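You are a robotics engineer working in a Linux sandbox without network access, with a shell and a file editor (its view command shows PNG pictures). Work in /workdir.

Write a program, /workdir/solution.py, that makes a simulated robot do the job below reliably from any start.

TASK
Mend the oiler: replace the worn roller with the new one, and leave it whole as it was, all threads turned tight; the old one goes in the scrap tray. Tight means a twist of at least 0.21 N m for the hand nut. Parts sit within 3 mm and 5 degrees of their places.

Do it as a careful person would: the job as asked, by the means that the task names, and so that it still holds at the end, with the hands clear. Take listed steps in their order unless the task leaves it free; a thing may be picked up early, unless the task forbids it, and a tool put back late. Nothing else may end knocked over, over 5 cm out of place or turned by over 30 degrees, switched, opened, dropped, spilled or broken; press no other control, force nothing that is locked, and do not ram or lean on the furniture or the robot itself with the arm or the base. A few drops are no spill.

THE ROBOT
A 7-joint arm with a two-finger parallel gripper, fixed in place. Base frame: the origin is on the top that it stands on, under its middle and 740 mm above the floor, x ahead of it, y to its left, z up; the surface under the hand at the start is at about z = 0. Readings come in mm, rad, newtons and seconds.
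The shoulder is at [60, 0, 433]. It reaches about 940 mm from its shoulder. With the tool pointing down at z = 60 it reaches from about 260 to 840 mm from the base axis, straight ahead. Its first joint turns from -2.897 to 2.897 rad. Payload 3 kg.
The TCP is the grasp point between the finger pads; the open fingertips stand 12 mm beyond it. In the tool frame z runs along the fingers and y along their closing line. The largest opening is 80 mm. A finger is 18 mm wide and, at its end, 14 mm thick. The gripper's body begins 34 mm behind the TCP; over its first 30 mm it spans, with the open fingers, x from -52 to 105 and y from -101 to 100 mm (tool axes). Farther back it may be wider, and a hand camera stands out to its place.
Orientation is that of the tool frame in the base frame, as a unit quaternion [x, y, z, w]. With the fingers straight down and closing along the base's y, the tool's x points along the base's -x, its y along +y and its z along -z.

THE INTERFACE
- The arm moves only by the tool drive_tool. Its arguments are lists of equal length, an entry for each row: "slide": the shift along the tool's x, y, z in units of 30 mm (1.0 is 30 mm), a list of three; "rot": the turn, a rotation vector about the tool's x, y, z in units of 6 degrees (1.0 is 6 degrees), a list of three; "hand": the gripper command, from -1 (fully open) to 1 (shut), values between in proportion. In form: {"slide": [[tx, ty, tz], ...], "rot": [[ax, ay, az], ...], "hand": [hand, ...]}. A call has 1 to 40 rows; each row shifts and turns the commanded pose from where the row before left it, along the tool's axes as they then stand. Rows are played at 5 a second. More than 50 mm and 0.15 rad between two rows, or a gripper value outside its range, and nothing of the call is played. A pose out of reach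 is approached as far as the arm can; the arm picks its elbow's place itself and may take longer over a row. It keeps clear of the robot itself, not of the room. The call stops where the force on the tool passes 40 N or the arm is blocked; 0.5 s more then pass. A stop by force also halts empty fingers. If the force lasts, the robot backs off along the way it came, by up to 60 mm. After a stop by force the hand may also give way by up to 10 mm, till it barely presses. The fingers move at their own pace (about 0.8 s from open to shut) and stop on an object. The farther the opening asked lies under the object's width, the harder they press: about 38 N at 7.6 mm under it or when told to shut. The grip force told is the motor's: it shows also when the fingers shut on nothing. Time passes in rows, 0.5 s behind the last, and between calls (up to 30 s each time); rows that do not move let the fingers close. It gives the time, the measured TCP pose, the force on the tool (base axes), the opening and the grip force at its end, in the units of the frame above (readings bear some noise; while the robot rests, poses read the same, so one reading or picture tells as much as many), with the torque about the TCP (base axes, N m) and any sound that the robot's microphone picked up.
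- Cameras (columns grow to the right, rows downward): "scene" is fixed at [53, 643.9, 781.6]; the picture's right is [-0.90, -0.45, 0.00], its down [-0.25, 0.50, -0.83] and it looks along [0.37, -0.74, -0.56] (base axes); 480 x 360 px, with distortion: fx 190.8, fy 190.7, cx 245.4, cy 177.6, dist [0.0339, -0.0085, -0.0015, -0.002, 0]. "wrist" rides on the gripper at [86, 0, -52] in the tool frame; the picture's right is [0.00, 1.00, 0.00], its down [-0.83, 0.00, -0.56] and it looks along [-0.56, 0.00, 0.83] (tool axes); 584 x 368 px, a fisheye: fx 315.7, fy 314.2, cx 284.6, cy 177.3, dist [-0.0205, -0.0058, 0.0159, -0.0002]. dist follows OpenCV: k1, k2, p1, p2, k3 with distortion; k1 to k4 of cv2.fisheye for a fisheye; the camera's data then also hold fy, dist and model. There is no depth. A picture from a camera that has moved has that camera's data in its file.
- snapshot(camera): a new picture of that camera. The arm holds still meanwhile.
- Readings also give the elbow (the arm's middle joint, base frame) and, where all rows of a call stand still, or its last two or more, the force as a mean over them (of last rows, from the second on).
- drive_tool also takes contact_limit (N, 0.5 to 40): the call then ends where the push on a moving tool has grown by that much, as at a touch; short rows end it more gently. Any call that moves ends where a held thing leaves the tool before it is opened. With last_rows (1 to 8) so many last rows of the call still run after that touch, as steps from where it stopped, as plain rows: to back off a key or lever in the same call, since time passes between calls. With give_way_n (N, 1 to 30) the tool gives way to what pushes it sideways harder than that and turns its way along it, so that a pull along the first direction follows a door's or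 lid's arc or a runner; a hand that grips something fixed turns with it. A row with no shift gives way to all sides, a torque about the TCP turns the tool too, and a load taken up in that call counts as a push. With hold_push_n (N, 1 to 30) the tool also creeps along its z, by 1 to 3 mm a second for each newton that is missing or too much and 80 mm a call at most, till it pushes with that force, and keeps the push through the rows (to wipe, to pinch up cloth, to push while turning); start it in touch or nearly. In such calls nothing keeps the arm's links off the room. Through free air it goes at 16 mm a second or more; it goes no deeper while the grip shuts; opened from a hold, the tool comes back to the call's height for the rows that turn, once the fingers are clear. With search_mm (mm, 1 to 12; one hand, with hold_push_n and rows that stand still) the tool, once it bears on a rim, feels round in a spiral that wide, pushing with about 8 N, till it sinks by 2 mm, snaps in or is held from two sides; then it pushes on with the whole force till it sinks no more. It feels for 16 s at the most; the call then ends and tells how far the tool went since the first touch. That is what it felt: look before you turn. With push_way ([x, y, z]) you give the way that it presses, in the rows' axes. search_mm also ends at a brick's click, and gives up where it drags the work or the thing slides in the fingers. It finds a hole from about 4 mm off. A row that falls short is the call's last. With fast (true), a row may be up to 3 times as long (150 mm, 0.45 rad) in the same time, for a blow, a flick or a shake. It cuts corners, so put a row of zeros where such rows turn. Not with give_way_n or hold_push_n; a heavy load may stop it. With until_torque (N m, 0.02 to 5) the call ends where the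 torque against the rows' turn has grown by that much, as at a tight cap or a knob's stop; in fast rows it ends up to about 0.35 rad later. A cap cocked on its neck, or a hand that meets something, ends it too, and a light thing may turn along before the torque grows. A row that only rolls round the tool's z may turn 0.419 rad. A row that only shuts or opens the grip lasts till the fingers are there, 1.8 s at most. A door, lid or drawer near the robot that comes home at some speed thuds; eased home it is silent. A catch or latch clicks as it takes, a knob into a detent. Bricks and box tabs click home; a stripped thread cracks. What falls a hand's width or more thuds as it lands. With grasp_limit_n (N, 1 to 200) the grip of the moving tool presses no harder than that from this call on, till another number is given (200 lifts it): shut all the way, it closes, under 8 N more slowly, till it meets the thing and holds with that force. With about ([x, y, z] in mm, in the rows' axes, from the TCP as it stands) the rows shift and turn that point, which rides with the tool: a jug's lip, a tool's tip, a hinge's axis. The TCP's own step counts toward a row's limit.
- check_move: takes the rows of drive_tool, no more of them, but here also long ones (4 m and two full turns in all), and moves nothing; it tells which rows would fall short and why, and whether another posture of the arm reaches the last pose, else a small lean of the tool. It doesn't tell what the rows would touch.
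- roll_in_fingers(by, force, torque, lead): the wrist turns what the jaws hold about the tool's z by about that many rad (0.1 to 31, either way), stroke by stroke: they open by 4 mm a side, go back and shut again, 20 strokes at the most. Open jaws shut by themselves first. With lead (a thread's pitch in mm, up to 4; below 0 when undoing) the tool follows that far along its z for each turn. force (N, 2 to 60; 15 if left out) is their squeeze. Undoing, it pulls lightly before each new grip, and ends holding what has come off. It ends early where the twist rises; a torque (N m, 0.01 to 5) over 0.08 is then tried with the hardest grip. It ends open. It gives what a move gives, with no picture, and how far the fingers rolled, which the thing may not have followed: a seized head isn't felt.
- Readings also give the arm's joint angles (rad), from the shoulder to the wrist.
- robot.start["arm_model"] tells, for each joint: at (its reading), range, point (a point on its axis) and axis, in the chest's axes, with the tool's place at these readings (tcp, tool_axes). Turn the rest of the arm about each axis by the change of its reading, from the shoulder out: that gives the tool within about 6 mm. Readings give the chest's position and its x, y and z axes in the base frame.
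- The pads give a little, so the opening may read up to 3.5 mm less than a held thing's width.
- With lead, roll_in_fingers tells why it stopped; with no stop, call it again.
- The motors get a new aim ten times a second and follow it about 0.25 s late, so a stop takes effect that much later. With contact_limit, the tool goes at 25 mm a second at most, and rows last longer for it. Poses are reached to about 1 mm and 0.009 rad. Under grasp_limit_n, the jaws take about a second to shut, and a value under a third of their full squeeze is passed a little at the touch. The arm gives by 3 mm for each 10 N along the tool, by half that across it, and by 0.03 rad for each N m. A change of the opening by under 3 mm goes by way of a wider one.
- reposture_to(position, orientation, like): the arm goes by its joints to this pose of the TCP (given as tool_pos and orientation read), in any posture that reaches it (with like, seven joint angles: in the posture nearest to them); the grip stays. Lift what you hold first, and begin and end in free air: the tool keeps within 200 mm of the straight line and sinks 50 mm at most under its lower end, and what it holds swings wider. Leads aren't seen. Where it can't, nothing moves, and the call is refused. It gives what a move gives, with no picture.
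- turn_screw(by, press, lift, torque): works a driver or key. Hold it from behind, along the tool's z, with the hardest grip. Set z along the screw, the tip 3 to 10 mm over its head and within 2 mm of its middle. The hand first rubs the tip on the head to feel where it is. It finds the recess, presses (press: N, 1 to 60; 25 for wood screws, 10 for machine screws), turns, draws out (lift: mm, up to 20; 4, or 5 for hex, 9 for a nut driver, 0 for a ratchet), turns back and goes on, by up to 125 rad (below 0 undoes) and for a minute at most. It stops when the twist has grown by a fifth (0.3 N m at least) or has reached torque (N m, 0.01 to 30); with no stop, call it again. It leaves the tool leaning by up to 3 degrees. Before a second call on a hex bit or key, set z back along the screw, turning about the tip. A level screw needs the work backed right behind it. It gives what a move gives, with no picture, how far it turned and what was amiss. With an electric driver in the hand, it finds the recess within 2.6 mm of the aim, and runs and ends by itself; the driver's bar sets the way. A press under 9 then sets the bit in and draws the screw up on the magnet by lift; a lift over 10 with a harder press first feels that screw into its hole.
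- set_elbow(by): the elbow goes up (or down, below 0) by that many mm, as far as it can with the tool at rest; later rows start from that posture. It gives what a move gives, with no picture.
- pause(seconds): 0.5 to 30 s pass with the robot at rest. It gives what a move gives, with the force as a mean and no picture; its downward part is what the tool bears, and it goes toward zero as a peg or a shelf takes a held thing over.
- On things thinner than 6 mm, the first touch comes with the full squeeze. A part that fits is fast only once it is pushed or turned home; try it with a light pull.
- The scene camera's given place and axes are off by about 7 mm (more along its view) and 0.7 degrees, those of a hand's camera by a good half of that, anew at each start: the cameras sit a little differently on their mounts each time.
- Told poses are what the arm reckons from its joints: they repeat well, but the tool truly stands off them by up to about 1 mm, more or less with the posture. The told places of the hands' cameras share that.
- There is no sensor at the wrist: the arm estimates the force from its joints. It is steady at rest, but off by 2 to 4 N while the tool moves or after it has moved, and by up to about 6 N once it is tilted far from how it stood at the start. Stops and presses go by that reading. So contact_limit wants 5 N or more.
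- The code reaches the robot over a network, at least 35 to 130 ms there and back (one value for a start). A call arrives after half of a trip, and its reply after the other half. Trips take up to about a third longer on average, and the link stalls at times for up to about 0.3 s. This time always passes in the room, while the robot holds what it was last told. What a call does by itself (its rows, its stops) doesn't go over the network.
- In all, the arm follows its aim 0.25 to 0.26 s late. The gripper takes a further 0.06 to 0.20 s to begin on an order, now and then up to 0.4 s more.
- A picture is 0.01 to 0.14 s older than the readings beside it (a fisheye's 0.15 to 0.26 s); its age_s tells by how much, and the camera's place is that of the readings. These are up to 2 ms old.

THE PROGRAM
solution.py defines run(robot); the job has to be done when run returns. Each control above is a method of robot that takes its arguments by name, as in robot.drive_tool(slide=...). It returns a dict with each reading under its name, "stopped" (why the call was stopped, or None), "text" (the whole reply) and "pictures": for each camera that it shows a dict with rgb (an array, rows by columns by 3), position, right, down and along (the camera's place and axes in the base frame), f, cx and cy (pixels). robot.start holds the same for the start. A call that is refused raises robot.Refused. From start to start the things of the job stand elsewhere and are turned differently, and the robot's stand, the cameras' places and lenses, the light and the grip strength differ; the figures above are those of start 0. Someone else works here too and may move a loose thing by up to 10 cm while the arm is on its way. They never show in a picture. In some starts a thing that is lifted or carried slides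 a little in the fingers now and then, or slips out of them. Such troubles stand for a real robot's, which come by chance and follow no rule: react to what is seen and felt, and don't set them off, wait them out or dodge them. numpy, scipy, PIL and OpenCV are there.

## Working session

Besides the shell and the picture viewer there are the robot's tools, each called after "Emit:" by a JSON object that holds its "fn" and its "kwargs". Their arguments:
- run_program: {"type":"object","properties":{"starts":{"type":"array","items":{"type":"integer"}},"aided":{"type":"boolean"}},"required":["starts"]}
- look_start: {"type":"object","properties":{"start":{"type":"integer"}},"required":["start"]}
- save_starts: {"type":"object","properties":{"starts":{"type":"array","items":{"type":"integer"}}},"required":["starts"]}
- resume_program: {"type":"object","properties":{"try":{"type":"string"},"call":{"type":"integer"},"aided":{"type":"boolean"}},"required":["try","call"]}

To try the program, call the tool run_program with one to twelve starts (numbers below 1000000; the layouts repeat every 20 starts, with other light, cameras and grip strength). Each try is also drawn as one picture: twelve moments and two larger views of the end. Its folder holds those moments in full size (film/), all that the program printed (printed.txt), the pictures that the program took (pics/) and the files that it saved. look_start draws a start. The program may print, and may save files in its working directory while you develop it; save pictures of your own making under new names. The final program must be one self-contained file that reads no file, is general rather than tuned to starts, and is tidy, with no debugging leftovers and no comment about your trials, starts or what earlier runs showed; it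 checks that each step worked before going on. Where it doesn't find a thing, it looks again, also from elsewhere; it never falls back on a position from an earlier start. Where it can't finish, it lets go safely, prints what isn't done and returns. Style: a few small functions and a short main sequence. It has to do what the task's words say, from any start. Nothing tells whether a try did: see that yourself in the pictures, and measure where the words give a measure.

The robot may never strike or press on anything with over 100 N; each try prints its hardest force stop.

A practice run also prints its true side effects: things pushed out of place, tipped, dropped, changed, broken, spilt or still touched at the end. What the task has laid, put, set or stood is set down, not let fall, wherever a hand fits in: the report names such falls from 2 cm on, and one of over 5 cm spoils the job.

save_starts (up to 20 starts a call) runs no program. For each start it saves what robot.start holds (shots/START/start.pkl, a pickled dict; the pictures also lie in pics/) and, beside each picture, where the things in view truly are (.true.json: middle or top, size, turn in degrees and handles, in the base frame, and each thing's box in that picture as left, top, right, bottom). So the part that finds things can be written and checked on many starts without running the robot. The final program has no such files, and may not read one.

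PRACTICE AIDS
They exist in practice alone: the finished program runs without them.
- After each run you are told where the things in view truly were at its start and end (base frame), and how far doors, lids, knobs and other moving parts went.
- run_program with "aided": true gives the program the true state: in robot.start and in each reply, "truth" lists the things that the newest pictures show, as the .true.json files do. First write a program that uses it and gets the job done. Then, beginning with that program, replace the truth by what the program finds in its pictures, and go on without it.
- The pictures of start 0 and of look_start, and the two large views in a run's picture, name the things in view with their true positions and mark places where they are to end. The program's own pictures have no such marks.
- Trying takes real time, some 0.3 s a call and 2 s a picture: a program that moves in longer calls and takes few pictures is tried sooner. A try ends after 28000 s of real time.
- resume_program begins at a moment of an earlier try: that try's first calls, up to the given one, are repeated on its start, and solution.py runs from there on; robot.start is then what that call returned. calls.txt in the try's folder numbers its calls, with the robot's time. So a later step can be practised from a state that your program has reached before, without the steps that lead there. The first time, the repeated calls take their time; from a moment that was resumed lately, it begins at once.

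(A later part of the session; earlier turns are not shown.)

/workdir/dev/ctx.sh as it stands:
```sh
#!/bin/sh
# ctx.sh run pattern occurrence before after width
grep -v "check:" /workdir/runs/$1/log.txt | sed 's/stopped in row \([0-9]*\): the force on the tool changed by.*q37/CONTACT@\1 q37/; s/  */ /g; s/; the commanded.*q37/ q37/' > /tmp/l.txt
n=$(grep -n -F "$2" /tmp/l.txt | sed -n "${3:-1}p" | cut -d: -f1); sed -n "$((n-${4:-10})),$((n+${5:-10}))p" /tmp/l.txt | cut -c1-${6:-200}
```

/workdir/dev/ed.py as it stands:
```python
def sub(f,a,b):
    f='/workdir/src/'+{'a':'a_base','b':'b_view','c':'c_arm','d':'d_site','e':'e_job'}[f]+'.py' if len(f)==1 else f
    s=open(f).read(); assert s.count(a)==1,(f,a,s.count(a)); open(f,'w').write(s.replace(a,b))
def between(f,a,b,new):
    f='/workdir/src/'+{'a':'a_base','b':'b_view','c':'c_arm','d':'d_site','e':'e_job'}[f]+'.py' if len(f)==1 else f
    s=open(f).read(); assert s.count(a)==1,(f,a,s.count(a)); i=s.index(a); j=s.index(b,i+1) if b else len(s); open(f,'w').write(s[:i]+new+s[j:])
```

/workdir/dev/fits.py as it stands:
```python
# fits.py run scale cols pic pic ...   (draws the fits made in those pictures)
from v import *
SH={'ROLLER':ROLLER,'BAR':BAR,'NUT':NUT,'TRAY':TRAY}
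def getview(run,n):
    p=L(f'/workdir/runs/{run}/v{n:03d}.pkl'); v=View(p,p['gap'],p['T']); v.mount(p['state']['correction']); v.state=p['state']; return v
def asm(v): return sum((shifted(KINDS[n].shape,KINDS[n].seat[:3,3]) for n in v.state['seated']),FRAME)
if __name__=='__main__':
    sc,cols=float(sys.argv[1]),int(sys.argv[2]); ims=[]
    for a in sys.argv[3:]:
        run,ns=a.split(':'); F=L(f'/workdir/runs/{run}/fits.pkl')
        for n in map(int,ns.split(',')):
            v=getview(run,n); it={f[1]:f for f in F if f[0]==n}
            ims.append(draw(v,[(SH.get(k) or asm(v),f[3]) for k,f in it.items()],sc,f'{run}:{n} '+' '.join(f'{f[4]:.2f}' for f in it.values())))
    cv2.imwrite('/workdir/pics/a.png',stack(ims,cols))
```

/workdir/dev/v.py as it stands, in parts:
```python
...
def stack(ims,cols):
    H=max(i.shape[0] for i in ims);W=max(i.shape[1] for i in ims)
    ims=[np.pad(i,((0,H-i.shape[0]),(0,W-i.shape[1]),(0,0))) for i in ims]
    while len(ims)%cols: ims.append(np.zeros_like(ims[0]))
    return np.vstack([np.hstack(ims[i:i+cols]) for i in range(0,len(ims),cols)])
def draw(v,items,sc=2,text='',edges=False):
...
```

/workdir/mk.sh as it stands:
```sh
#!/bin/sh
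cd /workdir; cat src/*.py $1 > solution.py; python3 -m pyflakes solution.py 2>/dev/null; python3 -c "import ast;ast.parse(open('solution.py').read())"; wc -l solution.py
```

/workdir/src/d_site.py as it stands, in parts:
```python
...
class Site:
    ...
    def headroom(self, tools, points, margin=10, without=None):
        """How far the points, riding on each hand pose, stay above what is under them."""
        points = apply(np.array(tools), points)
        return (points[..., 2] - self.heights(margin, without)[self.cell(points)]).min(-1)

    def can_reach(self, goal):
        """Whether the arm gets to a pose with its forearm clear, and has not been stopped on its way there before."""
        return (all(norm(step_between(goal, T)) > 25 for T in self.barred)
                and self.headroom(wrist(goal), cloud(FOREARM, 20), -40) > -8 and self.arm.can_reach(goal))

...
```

View /workdir/pics/a.png

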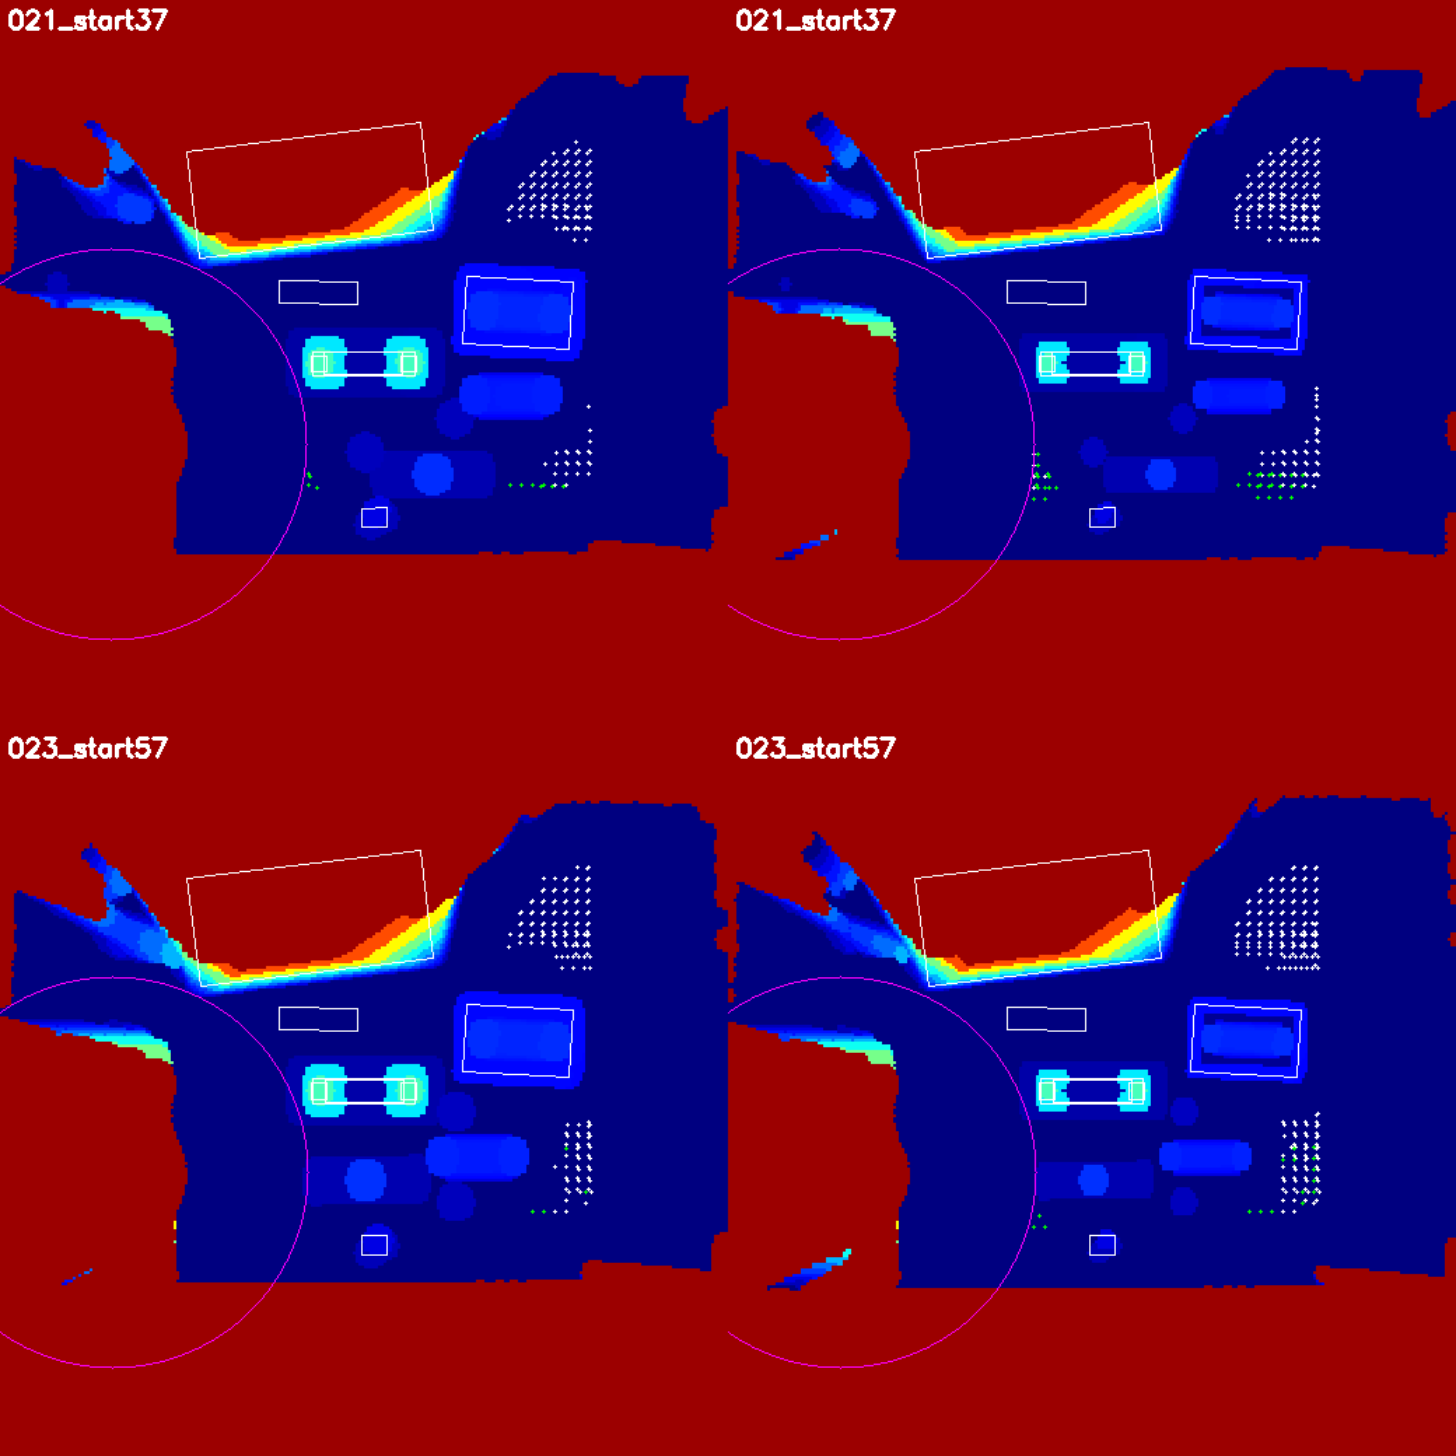

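```bash
cd /workdir/dev && python3 - <<'E'
from ed import *
between('e','''    free = (site.headroom(places, points, 20)''','''

# ---------------------------------------------------------------- taking''','''    for margin, nearest in ((20, 350), (10, 350), (5, 290)):
        free = (site.headroom(places, points, margin) > 0) & (norm(places[:, :2, 3], axis=1) > nearest)
        for place in places[free][np.argsort(cost[free])[:200]]:
            if site.can_reach(place @ grip) and site.can_reach(place @ kind.grips[0]):
                return place
    return None
''')
E
cd ..; dev/ctx.sh 023_start49 "stuck on the way" 1 14 28 200; echo; dev/ctx.sh 021_start37 "stuck on the way" 1 8 12 200
```

```text
 locate ROLLER [245.06 398.65 137.12 90.1 -0.01 -0.13] moved [-0.65 0.45 -0.16 0.06 -0.1 0.04] q 0.77
 INHAND pressure roller [-1.13 0.06 -0.16 0.11 -0.2 0.01] oil [ -1.08 0.62 137.15 -0.32 -0.06 -0.05] truth [([245.0, 398.0, 137.0], -90.0, 0)]
 locate oiler [245.56 399.21 0.47 90.42 0.06 -0.07] moved [-0.41 0.3 0.5 0. 0.01 -0.01] q 0.52
== hang_in [] real 722
 402.8 #228 drive n2 [245.3, 395.5, 140.9] F [-2.6, 0.3, -5.2] Tz -0.03 gap 39.7 47.7 q37 -0.386 -0.663 
 404.6 #229 drive n6 8 [245.2, 395.6, 130.0] F [-1.6, 0.1, -5.9] Tz -0.05 gap 39.7 48.2 q37 -0.374 -0.7 
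 406.6 #230 drive n13 5 [245.0, 394.0, 130.2] F [-1.7, 1.3, -5.6] Tz -0.01 gap 39.7 48.2 CONTACT@7 q37 -0.374 -0.7 [ 1.6 0.4 -0.4 2.5 0.4 0.3 -0.7] 
 408.2 #231 drive n5 10 [245.9, 396.2, 124.7] F [-2.6, -0.6, -5.0] Tz -0.02 gap 39.7 48.2 q37 -0.408 -0.649 
 409.5 #232 drive n3 10 [245.7, 396.6, 118.2] F [-3.2, -1.5, -5.7] Tz -0.15 gap 39.7 48.1 q37 -0.391 -0.658 
 PIC 28
 locate ROLLER [245.78 400.83 113.03 90.5 -1.61 0.03] moved [ 0.35 -0.18 1.49 -0.19 -1.28 0.02] q 0.71
 INHAND pressure roller [-0.78 -0.12 1.33 -0.08 -1.48 0.02] oil [ 1.12 -0.07 113.07 0.07 -1.66 0.11] truth [([245.0, 400.0, 112.0], -90.0, 0)]
 HEIGHT 36.1 part [ 1.12 -0.07 34.07 0.07 -1.66 0.11]
 412.1 #234 drive n11 10 [245.5, 397.3, 99.4] F [-2.5, -1.0, -4.5] Tz -0.3 gap 39.4 48.0 CONTACT@7 q37 -0.349 -0.665 
PRINT The pressure roller: it stuck on the way down.
== recover ['pressure roller'] real 738
 416.4 #235 drive n19 25 [246.7, 397.3, 175.6] F [-2.0, -0.9, -5.4] Tz -0.15 gap 39.4 47.4 q37 -0.494 -0.546 [ 1.7 0.3 -0.5 2.5 0.2 0.5 -0.5] 
== enter [] real 745
== line_up [] real 745
 418.1 #237 drive n5 [245.8, 395.6, 143.6] F [0.0, 0.0, -4.3] Tz -0.1 gap 39.4 48.2 q37 -0.456 -0.611 
 PIC 29
 locate ROLLER [245.84 399.12 138.18 91.03 0.36 2.45] moved [-0.3 -0.15 1.27 2.43 0.13 0.04] q 0.79
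 INHAND pressure roller [-1.44 -0.09 1.11 2.54 -0.07 0.05] oil [ -0.61 -0.16 138.21 0.6 0.32 2.52] truth [([245.0, 399.0, 138.0], -89.0, 3)]
 locate oiler [245.43 400.35 0.73 90.47 0.11 -0.04] moved [0.73 0.42 0.76 0.03 0.06 0.04] q 0.46
== hang_in [] real 754
 420.0 #240 drive n2 [245.7, 396.7, 139.6] F [-1.0, 0.9, -4.8] Tz -0.02 gap 39.4 48.2 q37 -0.426 -0.62 
 421.8 #241 drive n6 8 [245.3, 396.4, 128.7] F [-1.3, -0.3, -4.2] Tz -0.01 gap 39.4 48.0 q37 -0.391 -0.637 
 424.1 #242 drive n14 5 [245.5, 394.7, 128.6] F [-1.0, 1.1, -3.8] Tz 0.04 gap 39.4 48.0 CONTACT@9 q37 -0.386 -0.642 [ 1.6 0.4 -0.4 2.5 0.3 0.3 -0.6] 
 425.7 #243 drive n5 10 [245.7, 397.1, 123.4] F [-0.7, -1.4, -4.8] Tz -0.13 gap 39.4 48.1 q37 -0.435 -0.579 
 426.9 #244 drive n3 10 [245.5, 396.4, 117.3] F [-2.3, -1.2, -5.9] Tz -0.1 gap 39.4 47.9 q37 -0.419 -0.586 
 PIC 30
 locate ROLLER [245.67 400.04 112.62 90.43 -0.07 0.5 ] moved [ 0.1 0.13 0.72 0.38 -0.28 0.14] q 0.69
 INHAND pressure roller [-1.34 0.01 1.84 2.92 -0.35 0.18] oil [ 0.33 0.04 112.66 0. -0.12 0.57] truth [([245.0, 400.0, 112.0], -90.0, 1)]
 HEIGHT 33.9 part [ 0.33 0.04 33.66 0. -0.12 0.57]
 430.2 #246 drive n10 10 [245.3, 396.5, 84.9] F [-1.9, -2.4, -5.0] Tz -0.04 gap 39.4 48.0 CONTACT@10 q37 -0.34 -0.614 
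 431.4 #247 drive n1 [245.4, 396.9, 84.8] F [-1.0, -2.2, -0.5] Tz -0.01 gap 58.3 0.0 q37 -0.339 -0.613 
 434.7 #248 drive n14 15 [243.1, 396.9, 138.5] F [-2.7, -0.6, 0.3] Tz -0.04 gap 58.3 0.0 q37 -0.454 -0.536 [ 1.7 0.4 -0.5 2.5 0.2 0.4 -0.5] 
== is_seated ['pressure roller'] real 784
== off_seat ['pressure roller'] real 784
 439.4 #250 drive n20 [283.5, 403.6, 179.9] F [-2.3, -0.5, -1.8] Tz -0.23 gap 58.3 0.1 q37 -0.529 -2.576 [ 1.6 0.3 -0.5 2.4 0.6 0.6 -2.6] 
 PIC 31
 locate oiler [245.18 399.74 0.18 90.37 0.06 -0.09] moved [ 0.13 0.67 0.21 -0.01 0.01 -0.06] q 0.58
 locate ROLLER [245.39 399.84 78.49 90.04 -0.48 1.03] moved [ 0.02 -0.33 -0.69 1.11 -0.54 -0.33] q 0.84

 566.0 #348 drive n14 5 [443.1, 145.5, 130.7] F [2.9, 1.0, -5.4] Tz 0.04 gap 39.5 43.8 q37 0.115 0.407 
 567.6 #349 drive n5 10 [446.5, 145.4, 124.7] F [-2.8, -0.8, -4.7] Tz -0.04 gap 39.5 43.7 q37 0.162 0.349 
 568.7 #350 drive n3 10 [446.3, 144.8, 119.1] F [-3.8, -1.2, -4.7] Tz -0.06 gap 39.5 44.1 q37 0.155 0.353 
 PIC 51
 locate ROLLER [450.4 144.61 111.78 0.01 -0.3 0.2 ] moved [ 0.19 -0.19 -0.03 0.2 -0.02 -0.07] q 0.75
 INHAND pressure roller [-0.93 -0.23 -0.84 -0.04 -0.1 -0.09] oil [ 0.28 -0.04 112.47 -0.07 -0.25 0.2 ] truth [([451.0, 145.0, 112.0], 0.0, 0)]
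 HEIGHT 33.8 part [ 0.28 -0.04 33.47 -0.07 -0.25 0.2 ]
 570.5 #352 drive n11 10 [446.3, 145.3, 110.2] F [-3.6, -1.0, -5.3] Tz -0.08 gap 39.5 43.6 CONTACT@4 q37 0.147 0.358 
PRINT The pressure roller: it stuck on the way down.
== recover ['pressure roller'] real 855
 574.3 #353 drive n16 25 [446.5, 145.1, 175.3] F [-4.8, -0.3, -6.9] Tz -0.17 gap 39.5 44.2 q37 0.197 0.318 
== enter [] real 860
== line_up [] real 860
 575.9 #355 drive n5 [446.5, 144.6, 143.4] F [-3.5, 0.5, -5.1] Tz 0.02 gap 39.5 44.2 q37 0.18 0.325 
 PIC 52
 locate ROLLER [450.64 144.35 136.17 0.1 0.37 0.19] moved [ 0.31 -0.27 0.1 -0.03 0.07 0.03] q 0.8
 INHAND pressure roller [-0.82 -0.32 -0.7 -0.27 -0. 0.01] oil [ 0.54 -0.3 136.86 0.02 0.42 0.2 ] truth [([451.0, 145.0, 136.0], 0.0, 1)]
 locate oiler [449.76 144.86 -0.17 0.11 -0.06 0.01] moved [-0.45 0.22 0.53 0.01 -0.01 0.03] q 0.45
== hang_in [] real 865
 577.7 #358 drive n2 [445.6, 144.6, 139.9] F [-2.7, -0.7, -4.5] Tz 0.09 gap 39.5 44.0 q37 0.133 0.391 
 579.4 #359 drive n6 8 [446.0, 145.3, 129.4] F [-3.2, 0.9, -4.0] Tz 0.05 gap 39.5 43.9 q37 0.122 0.4 
```

```bash
cd /workdir && ./mk.sh dev/debug.py && rm -rf src_024 && cp -r src src_024
```

```text
1334 solution.py
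```

Emit:
{"fn": "run_program", "kwargs": {"starts": [47,55,60,61,62,63,64,70,73,77,78,79], "aided": true}}

```text
start 47: the program ran to its end; ended at 906 s after 473 calls; force stops 0; side effects: none; picture: runs/025_start47/film.png
truly, at the start (base frame, mm): new roller middle [378.0, 247.0, 21.0], turned 102.0 degrees; pressure roller middle [550.0, 145.0, 79.0], turned 0.0 degrees; oil bar middle [550.0, 145.0, 126.0], turned 0.0 degrees; hand nut middle [470.0, 145.0, 122.0], turned 0.0 degrees; hand nut middle [630.0, 145.0, 122.0], turned 0.0 degrees; worn roller middle [550.0, 145.0, 37.0], turned 0.0 degrees; scrap tray top [825.0, 235.0, 4.0], turned -3.0 degrees; leaflet middle [489.0, 454.0, 133.0], turned 0.0 degrees; pawl middle [569.0, -130.0, 14.0], turned 1.0 degrees
truly, at the end (base frame, mm): new roller middle [550.0, 145.0, 37.0], turned 0.0 degrees; pressure roller middle [550.0, 145.0, 79.0], turned 0.0 degrees; oil bar middle [550.0, 145.0, 126.0], turned 0.0 degrees; hand nut middle [470.0, 145.0, 121.0], turned -11.0 degrees; hand nut middle [630.0, 145.0, 121.0], turned 46.0 degrees; worn roller middle [810.0, 244.0, 25.0], turned 177.0 degrees; scrap tray top [825.0, 235.0, 4.0], turned -3.0 degrees; pawl middle [569.0, -130.0, 14.0], turned 1.0 degrees; leaflet middle [489.0, 454.0, 133.0], turned 0.0 degrees; scrap tray middle [825.0, 235.0, 18.0], turned -3.0 degrees
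The oiler is mended.
END real 1779 cpu 55

start 55: the program ran to its end; ended at 1061 s after 531 calls; force stops 0; side effects: none; picture: runs/025_start55/film.png
truly, at the start (base frame, mm): new roller middle [527.0, 341.0, 21.0], turned -39.0 degrees; pressure roller middle [550.0, 195.0, 79.0], turned 0.0 degrees; oil bar middle [550.0, 195.0, 126.0], turned 0.0 degrees; hand nut middle [470.0, 195.0, 122.0], turned 0.0 degrees; hand nut middle [630.0, 195.0, 122.0], turned 0.0 degrees; worn roller middle [550.0, 195.0, 37.0], turned 0.0 degrees; scrap tray top [825.0, 285.0, 4.0], turned -3.0 degrees; leaflet middle [640.0, 537.0, 133.0], turned -4.0 degrees
truly, at the end (base frame, mm): new roller middle [550.0, 194.0, 37.0], turned 0.0 degrees; pressure roller middle [550.0, 195.0, 79.0], turned 0.0 degrees; oil bar middle [551.0, 195.0, 126.0], turned 0.0 degrees; hand nut middle [470.0, 195.0, 121.0], turned -15.0 degrees; hand nut middle [630.0, 195.0, 121.0], turned 53.0 degrees; worn roller middle [826.0, 284.0, 25.0], turned 177.0 degrees; scrap tray top [825.0, 285.0, 4.0], turned -3.0 degrees; pawl middle [569.0, -80.0, 14.0], turned 1.0 degrees; scrap tray middle [825.0, 285.0, 18.0], turned -3.0 degrees; leaflet middle [640.0, 537.0, 133.0], turned -4.0 degrees
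The oiler is mended.
END real 1999 cpu 63

start 60: the program ran to its end; ended at 1104 s after 555 calls; force stops 0; side effects: none; picture: runs/025_start60/film.png
truly, at the start (base frame, mm): new roller middle [508.0, -51.0, 21.0], turned 158.0 degrees; pressure roller middle [456.0, -180.0, 79.0], turned -45.0 degrees; oil bar middle [456.0, -180.0, 126.0], turned -45.0 degrees; hand nut middle [400.0, -124.0, 122.0], turned -45.0 degrees; hand nut middle [513.0, -237.0, 122.0], turned -45.0 degrees; worn roller middle [456.0, -180.0, 37.0], turned -45.0 degrees; scrap tray top [714.0, -311.0, 4.0], turned -48.0 degrees; pawl middle [275.0, -389.0, 14.0], turned -44.0 degrees
truly, at the end (base frame, mm): new roller middle [456.0, -180.0, 37.0], turned -45.0 degrees; pressure roller middle [456.0, -181.0, 79.0], turned -45.0 degrees; oil bar middle [456.0, -180.0, 126.0], turned -45.0 degrees; hand nut middle [400.0, -124.0, 121.0], turned 172.0 degrees; hand nut middle [513.0, -237.0, 121.0], turned 19.0 degrees; worn roller middle [714.0, -312.0, 25.0], turned 132.0 degrees; scrap tray top [714.0, -311.0, 4.0], turned -48.0 degrees; pawl middle [275.0, -389.0, 14.0], turned -44.0 degrees; leaflet middle [758.0, -30.0, 133.0], turned -40.0 degrees; scrap tray middle [714.0, -311.0, 18.0], turned -48.0 degrees
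The new roller: the new roller is not where it was.
The oiler is mended.
END real 2056 cpu 67

start 61: the program ran to its end; ended at 39 s after 30 calls; force stops 0; side effects: none; picture: runs/025_start61/film.png
truly, at the start (base frame, mm): new roller middle [327.0, 144.0, 21.0], turned -44.0 degrees; pressure roller middle [550.0, 145.0, 79.0], turned 0.0 degrees; oil bar middle [550.0, 145.0, 126.0], turned 0.0 degrees; hand nut middle [470.0, 145.0, 122.0], turned 0.0 degrees; hand nut middle [630.0, 145.0, 122.0], turned 0.0 degrees; worn roller middle [550.0, 145.0, 37.0], turned 0.0 degrees; scrap tray top [825.0, 235.0, 4.0], turned -3.0 degrees; steel strip coil middle [70.0, 550.0, 20.0], turned 0.0 degrees; leaflet middle [650.0, 510.0, 133.0], turned 13.0 degrees
truly, at the end (base frame, mm): new roller middle [327.0, 144.0, 21.0], turned -44.0 degrees; pressure roller middle [550.0, 145.0, 79.0], turned 0.0 degrees; oil bar middle [550.0, 145.0, 126.0], turned 0.0 degrees; hand nut middle [470.0, 145.0, 122.0], turned 0.0 degrees; hand nut middle [630.0, 145.0, 122.0], turned 0.0 degrees; worn roller middle [550.0, 145.0, 37.0], turned 0.0 degrees; scrap tray top [825.0, 235.0, 4.0], turned -3.0 degrees; pawl middle [569.0, -130.0, 14.0], turned 1.0 degrees; scrap tray middle [825.0, 235.0, 18.0], turned -3.0 degrees; leaflet middle [650.0, 510.0, 133.0], turned 13.0 degrees
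Stopped: the oiler's outline does not fit the pictures. Not done: lay_aside first nut, lay_aside second nut, lay_aside oil bar, lay_aside pressure roller, scrap worn roller, fit new roller, fit pressure roller, fit oil bar, screw_on second nut, screw_on first nut
END real 109 cpu 8

start 62: the program ran to its end; ended at 991 s after 516 calls; force stops 0; side effects: none; picture: runs/025_start62/film.png
truly, at the start (base frame, mm): new roller middle [649.0, 154.0, 21.0], turned 57.0 degrees; pressure roller middle [527.0, 251.0, 79.0], turned -135.0 degrees; oil bar middle [527.0, 251.0, 126.0], turned -135.0 degrees; hand nut middle [583.0, 307.0, 122.0], turned -135.0 degrees; hand nut middle [470.0, 194.0, 122.0], turned -135.0 degrees; worn roller middle [527.0, 251.0, 37.0], turned -135.0 degrees; scrap tray top [396.0, -7.0, 4.0], turned -138.0 degrees; scrap tray middle [396.0, -7.0, 18.0], turned -138.0 degrees; leaflet middle [813.0, 46.0, 133.0], turned -146.0 degrees
truly, at the end (base frame, mm): new roller middle [527.0, 251.0, 37.0], turned 45.0 degrees; pressure roller middle [526.0, 251.0, 79.0], turned -135.0 degrees; oil bar middle [527.0, 251.0, 126.0], turned -135.0 degrees; hand nut middle [583.0, 307.0, 121.0], turned -104.0 degrees; hand nut middle [470.0, 194.0, 121.0], turned -176.0 degrees; worn roller middle [397.0, -7.0, 25.0], turned -138.0 degrees; scrap tray top [396.0, -7.0, 4.0], turned -138.0 degrees; scrap tray middle [396.0, -7.0, 18.0], turned -138.0 degrees; leaflet middle [813.0, 46.0, 133.0], turned -146.0 degrees; pawl middle [319.0, 432.0, 14.0], turned -134.0 degrees
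The new roller: the new roller is not where it was.
The oiler is mended.
END real 1848 cpu 68

start 63: the program ran to its end; ended at 1251 s after 576 calls; force stops 0; side effects: none; picture: runs/025_start63/film.png
truly, at the start (base frame, mm): new roller middle [77.0, -232.0, 21.0], turned -56.0 degrees; pressure roller middle [95.0, -550.0, 79.0], turned -90.0 degrees; oil bar middle [95.0, -550.0, 126.0], turned -90.0 degrees; hand nut middle [95.0, -470.0, 122.0], turned -90.0 degrees; hand nut middle [95.0, -630.0, 122.0], turned -90.0 degrees; worn roller middle [95.0, -550.0, 37.0], turned -90.0 degrees; scrap tray top [185.0, -825.0, 4.0], turned -93.0 degrees; pawl middle [-180.0, -570.0, 14.0], turned -89.0 degrees
truly, at the end (base frame, mm): new roller middle [95.0, -550.0, 37.0], turned -90.0 degrees; pressure roller middle [95.0, -550.0, 79.0], turned -90.0 degrees; oil bar middle [95.0, -550.0, 126.0], turned -90.0 degrees; hand nut middle [95.0, -470.0, 121.0], turned -147.0 degrees; hand nut middle [95.0, -630.0, 121.0], turned -54.0 degrees; worn roller middle [185.0, -815.0, 25.0], turned -93.0 degrees; scrap tray top [185.0, -825.0, 4.0], turned -93.0 degrees; leaflet middle [429.0, -574.0, 133.0], turned -95.0 degrees; scrap tray middle [185.0, -825.0, 18.0], turned -93.0 degrees
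The oiler is mended.
END real 2253 cpu 59

start 64: the program ran to its end; ended at 781 s after 446 calls; force stops 0; side effects: none; picture: runs/025_start64/film.png
truly, at the start (base frame, mm): new roller middle [432.0, 82.0, 21.0], turned -116.0 degrees; pressure roller middle [500.0, 245.0, 79.0], turned 0.0 degrees; oil bar middle [500.0, 245.0, 126.0], turned 0.0 degrees; hand nut middle [420.0, 245.0, 122.0], turned 0.0 degrees; hand nut middle [580.0, 245.0, 122.0], turned 0.0 degrees; worn roller middle [500.0, 245.0, 37.0], turned 0.0 degrees; scrap tray top [775.0, 335.0, 4.0], turned -3.0 degrees
truly, at the end (base frame, mm): new roller middle [500.0, 245.0, 37.0], turned -180.0 degrees; pressure roller middle [500.0, 245.0, 79.0], turned 0.0 degrees; oil bar middle [500.0, 245.0, 126.0], turned 0.0 degrees; hand nut middle [420.0, 245.0, 121.0], turned 25.0 degrees; hand nut middle [580.0, 245.0, 121.0], turned -176.0 degrees; worn roller middle [765.0, 335.0, 25.0], turned 177.0 degrees; scrap tray top [774.0, 335.0, 4.0], turned -3.0 degrees; pawl middle [519.0, -30.0, 14.0], turned 1.0 degrees; scrap tray middle [774.0, 335.0, 18.0], turned -3.0 degrees
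The oiler is mended.
END real 1526 cpu 47

start 70: the program ran to its end; ended at 1157 s after 600 calls; force stops 0; side effects: none; picture: runs/025_start70/film.png
truly, at the start (base frame, mm): new roller middle [341.0, 709.0, 21.0], turned 120.0 degrees; pressure roller middle [245.0, 400.0, 79.0], turned -90.0 degrees; oil bar middle [245.0, 400.0, 126.0], turned -90.0 degrees; hand nut middle [245.0, 480.0, 122.0], turned -90.0 degrees; hand nut middle [245.0, 320.0, 122.0], turned -90.0 degrees; worn roller middle [245.0, 400.0, 37.0], turned -90.0 degrees; scrap tray top [335.0, 125.0, 4.0], turned -93.0 degrees; pawl middle [-30.0, 380.0, 14.0], turned -89.0 degrees
truly, at the end (base frame, mm): new roller middle [245.0, 400.0, 37.0], turned 90.0 degrees; pressure roller middle [245.0, 400.0, 79.0], turned 90.0 degrees; oil bar middle [245.0, 399.0, 126.0], turned -90.0 degrees; hand nut middle [245.0, 480.0, 121.0], turned 110.0 degrees; hand nut middle [245.0, 320.0, 121.0], turned -148.0 degrees; worn roller middle [335.0, 127.0, 25.0], turned -93.0 degrees; scrap tray top [335.0, 125.0, 4.0], turned -93.0 degrees; scrap tray middle [335.0, 125.0, 18.0], turned -93.0 degrees; leaflet middle [613.0, 429.0, 133.0], turned -102.0 degrees; pawl middle [-30.0, 380.0, 14.0], turned -89.0 degrees
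The pressure roller: it slipped out of the fingers.
The worn roller: the arm was stopped on its way.
The oiler is mended.
END real 2313 cpu 82

start 73: the program ran to its end; ended at 1060 s after 576 calls; force stops 1, the hardest at 40 N; side effects: none; picture: runs/025_start73/film.png
truly, at the start (base frame, mm): new roller middle [454.0, -270.0, 21.0], turned 132.0 degrees; pressure roller middle [562.0, -216.0, 79.0], turned -45.0 degrees; oil bar middle [562.0, -216.0, 126.0], turned -45.0 degrees; hand nut middle [506.0, -159.0, 122.0], turned -45.0 degrees; hand nut middle [619.0, -272.0, 122.0], turned -45.0 degrees; worn roller middle [562.0, -216.0, 37.0], turned -45.0 degrees; scrap tray top [820.0, -346.0, 4.0], turned -48.0 degrees; pawl middle [382.0, -424.0, 14.0], turned -44.0 degrees
truly, at the end (base frame, mm): new roller middle [563.0, -215.0, 37.0], turned 135.0 degrees; pressure roller middle [562.0, -216.0, 79.0], turned -45.0 degrees; oil bar middle [563.0, -216.0, 126.0], turned -45.0 degrees; hand nut middle [506.0, -159.0, 121.0], turned -118.0 degrees; hand nut middle [619.0, -272.0, 121.0], turned -14.0 degrees; worn roller middle [803.0, -342.0, 25.0], turned 132.0 degrees; scrap tray top [820.0, -347.0, 4.0], turned -48.0 degrees; pawl middle [382.0, -424.0, 14.0], turned -44.0 degrees; leaflet middle [842.0, -65.0, 133.0], turned -39.0 degrees; scrap tray middle [820.0, -347.0, 18.0], turned -48.0 degrees
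The new roller: the arm was stopped on its way.
The pressure roller: it stuck on the way down.
The second nut: the wrist was stopped in a turn.
The oiler is mended.
END real 2133 cpu 73

start 77: the program ran to its end; ended at 934 s after 539 calls; force stops 0; side effects: none; picture: runs/025_start77/film.png
truly, at the start (base frame, mm): new roller middle [369.0, 273.0, 21.0], turned 179.0 degrees; pressure roller middle [450.0, 145.0, 79.0], turned 0.0 degrees; oil bar middle [450.0, 145.0, 126.0], turned 0.0 degrees; hand nut middle [370.0, 145.0, 122.0], turned 0.0 degrees; hand nut middle [530.0, 145.0, 122.0], turned 0.0 degrees; worn roller middle [450.0, 145.0, 37.0], turned 0.0 degrees; scrap tray top [725.0, 235.0, 4.0], turned -3.0 degrees; pawl middle [469.0, -130.0, 14.0], turned 1.0 degrees
truly, at the end (base frame, mm): new roller middle [450.0, 145.0, 37.0], turned 180.0 degrees; pressure roller middle [450.0, 144.0, 79.0], turned 0.0 degrees; oil bar middle [450.0, 145.0, 126.0], turned 0.0 degrees; hand nut middle [370.0, 145.0, 121.0], turned -9.0 degrees; hand nut middle [530.0, 145.0, 121.0], turned 50.0 degrees; worn roller middle [728.0, 235.0, 25.0], turned -3.0 degrees; scrap tray top [725.0, 235.0, 4.0], turned -3.0 degrees; pawl middle [469.0, -130.0, 14.0], turned 1.0 degrees; leaflet middle [354.0, 454.0, 133.0], turned 7.0 degrees; scrap tray middle [725.0, 235.0, 18.0], turned -3.0 degrees
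The new roller: the arm was stopped on its way.
The oiler is mended.
END real 1796 cpu 74

start 78: the program ran to its end; ended at 838 s after 450 calls; force stops 0; side effects: none; picture: runs/025_start78/film.png
truly, at the start (base frame, mm): new roller middle [284.0, -135.0, 21.0], turned -111.0 degrees; pressure roller middle [491.0, -216.0, 79.0], turned -45.0 degrees; oil bar middle [491.0, -216.0, 126.0], turned -45.0 degrees; hand nut middle [435.0, -159.0, 122.0], turned -45.0 degrees; hand nut middle [548.0, -272.0, 122.0], turned -45.0 degrees; worn roller middle [491.0, -216.0, 37.0], turned -45.0 degrees; scrap tray top [750.0, -346.0, 4.0], turned -48.0 degrees; pawl middle [311.0, -424.0, 14.0], turned -44.0 degrees; scrap tray middle [750.0, -346.0, 18.0], turned -48.0 degrees
truly, at the end (base frame, mm): new roller middle [492.0, -216.0, 37.0], turned 135.0 degrees; pressure roller middle [492.0, -216.0, 79.0], turned -45.0 degrees; oil bar middle [491.0, -216.0, 126.0], turned -45.0 degrees; hand nut middle [435.0, -159.0, 121.0], turned -91.0 degrees; hand nut middle [548.0, -272.0, 121.0], turned -26.0 degrees; worn roller middle [750.0, -347.0, 25.0], turned 132.0 degrees; scrap tray top [750.0, -347.0, 4.0], turned -48.0 degrees; pawl middle [311.0, -424.0, 14.0], turned -44.0 degrees; leaflet middle [622.0, 70.0, 133.0], turned -27.0 degrees; scrap tray middle [750.0, -347.0, 18.0], turned -48.0 degrees
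The oiler is mended.
END real 1566 cpu 48

start 79: the program ran to its end; ended at 1132 s after 546 calls; force stops 0; side effects: none; picture: runs/025_start79/film.png
truly, at the start (base frame, mm): new roller middle [250.0, 457.0, 21.0], turned 70.0 degrees; pressure roller middle [550.0, 245.0, 79.0], turned 0.0 degrees; oil bar middle [550.0, 245.0, 126.0], turned 0.0 degrees; hand nut middle [470.0, 245.0, 122.0], turned 0.0 degrees; hand nut middle [630.0, 245.0, 122.0], turned 0.0 degrees; worn roller middle [550.0, 245.0, 37.0], turned 0.0 degrees; scrap tray top [825.0, 335.0, 4.0], turned -3.0 degrees; pawl middle [570.0, -30.0, 14.0], turned 1.0 degrees
truly, at the end (base frame, mm): new roller middle [549.0, 245.0, 37.0], turned 0.0 degrees; pressure roller middle [549.0, 245.0, 79.0], turned 0.0 degrees; oil bar middle [550.0, 245.0, 126.0], turned 0.0 degrees; hand nut middle [470.0, 245.0, 121.0], turned -33.0 degrees; hand nut middle [630.0, 245.0, 121.0], turned 54.0 degrees; worn roller middle [809.0, 327.0, 25.0], turned 177.0 degrees; scrap tray top [825.0, 335.0, 4.0], turned -3.0 degrees; pawl middle [570.0, -30.0, 14.0], turned 1.0 degrees; leaflet middle [585.0, 566.0, 133.0], turned 5.0 degrees; scrap tray middle [825.0, 335.0, 18.0], turned -3.0 degrees
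The pressure roller: the hand met something on its way down.
The oiler is mended.
END real 2106 cpu 61
```

```bash
cd /workdir && cut -c1-200 runs/025_start61/log.txt | grep -v "check:" | head -50; cd dev; cat > t29.py <<'E'
from fits import *
run=sys.argv[1]; ims=[]
for f in sorted(glob.glob(f'/workdir/runs/{run}/v*.pkl'))[:12]:
    v=getview(run,int(f[-7:-4])); st=v.state
    ims.append(draw(v,[(asm(v),st['oiler'])] if st['oiler'] is not None else [],1,f[-7:-4],edges=len(sys.argv)>2))
cv2.imwrite('/workdir/pics/a.png',stack(ims,3))
E
python3 t29.py 025_start61
```

```text
== survey [] real 0
== find_oiler [] real 0
       PIC 0
   2.9 #2 drive n10 [306.0, 395.0, 430.4] F [-1.0, 0.3, -1.5] Tz 0.01 gap 80.0 0.0   q37 0.014 -0.003  
       PIC 1
       locate oiler [546.51 132.3   -4.06  -0.59   0.17  -0.78] moved [ 3.16 -4.92 -4.06 -0.78  0.17 -0.08] q 0.77
   4.8 #4 drive n2 [305.9, 394.8, 450.0] F [1.9, 0.6, -0.5] Tz 0.05 gap 80.0 0.1   q37 0.017 -0.002  
   9.3 #6 drive n19 [546.4, 132.7, 381.9] F [-0.9, 1.5, 0.0] Tz 0.12 gap 80.0 0.0   q37 -0.361 1.094 [ 0.5 -0.  -0.4  2.2  0.5  1.1  1.1] 
       PIC 2
  12.6 #9 drive n12 [545.5, 132.8, 381.4] F [-0.1, -1.0, -0.6] Tz -0.1 gap 80.0 0.1   q37 -0.342 -0.047  
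       PIC 3
  15.8 #12 drive n12 [546.1, 131.2, 381.8] F [-0.2, 1.4, 0.0] Tz 0.09 gap 80.0 0.1   q37 -0.222 -1.086  
       PIC 4
  19.2 #15 drive n12 [547.5, 131.7, 381.9] F [0.2, 1.7, -0.2] Tz 0.1 gap 80.0 0.0   q37 -0.534 -2.59  
       PIC 5
  21.1 #18 drive n5 [577.0, 130.0, 251.2] F [0.4, 0.1, 1.2] Tz 0.02 gap 80.0 0.1   q37 -0.517 -2.927  
       PIC 6
  25.2 #21 drive n16 [550.2, 173.6, 208.4] F [0.5, -0.3, 1.4] Tz -0.05 gap 80.0 0.1   q37 -0.977 -1.101 [ 1.4  0.7 -1.   2.1  0.1  0.9 -1.1] 
       PIC 7
  29.3 #24 drive n16 [509.2, 128.8, 240.0] F [0.3, 1.3, 0.8] Tz 0.1 gap 80.0 0.2   q37 -1.292 -0.333 [ 1.6  0.5 -1.3  2.5  0.7  0.7 -0.3] 
       PIC 8
  32.4 #27 drive n11 [542.6, 141.3, 235.3] F [-2.8, -0.5, 0.2] Tz 0.11 gap 80.0 0.1   q37 -1.257 0.663  
       PIC 9
== calibrate [] real 97
!! MISHAP in calibrate : the oiler's outline does not fit the pictures
!! MISHAP in survey : the oiler's outline does not fit the pictures
  37.5 #29 drive n1 [542.7, 141.3, 235.4] F [-2.0, -0.9, -0.2] Tz 0.12 gap 80.0 0.1   q37 -1.257 0.661  
  39.1 #30 drive n5 25 [542.5, 141.6, 245.2] F [-0.9, 1.3, -2.2] Tz -0.1 gap 80.0 0.0   q37 -1.285 0.677  
PRINT Stopped: the oiler's outline does not fit the pictures. Not done: lay_aside first nut, lay_aside second nut, lay_aside oil bar, lay_aside pressure roller, scrap worn roller, fit new roller, fit 
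```

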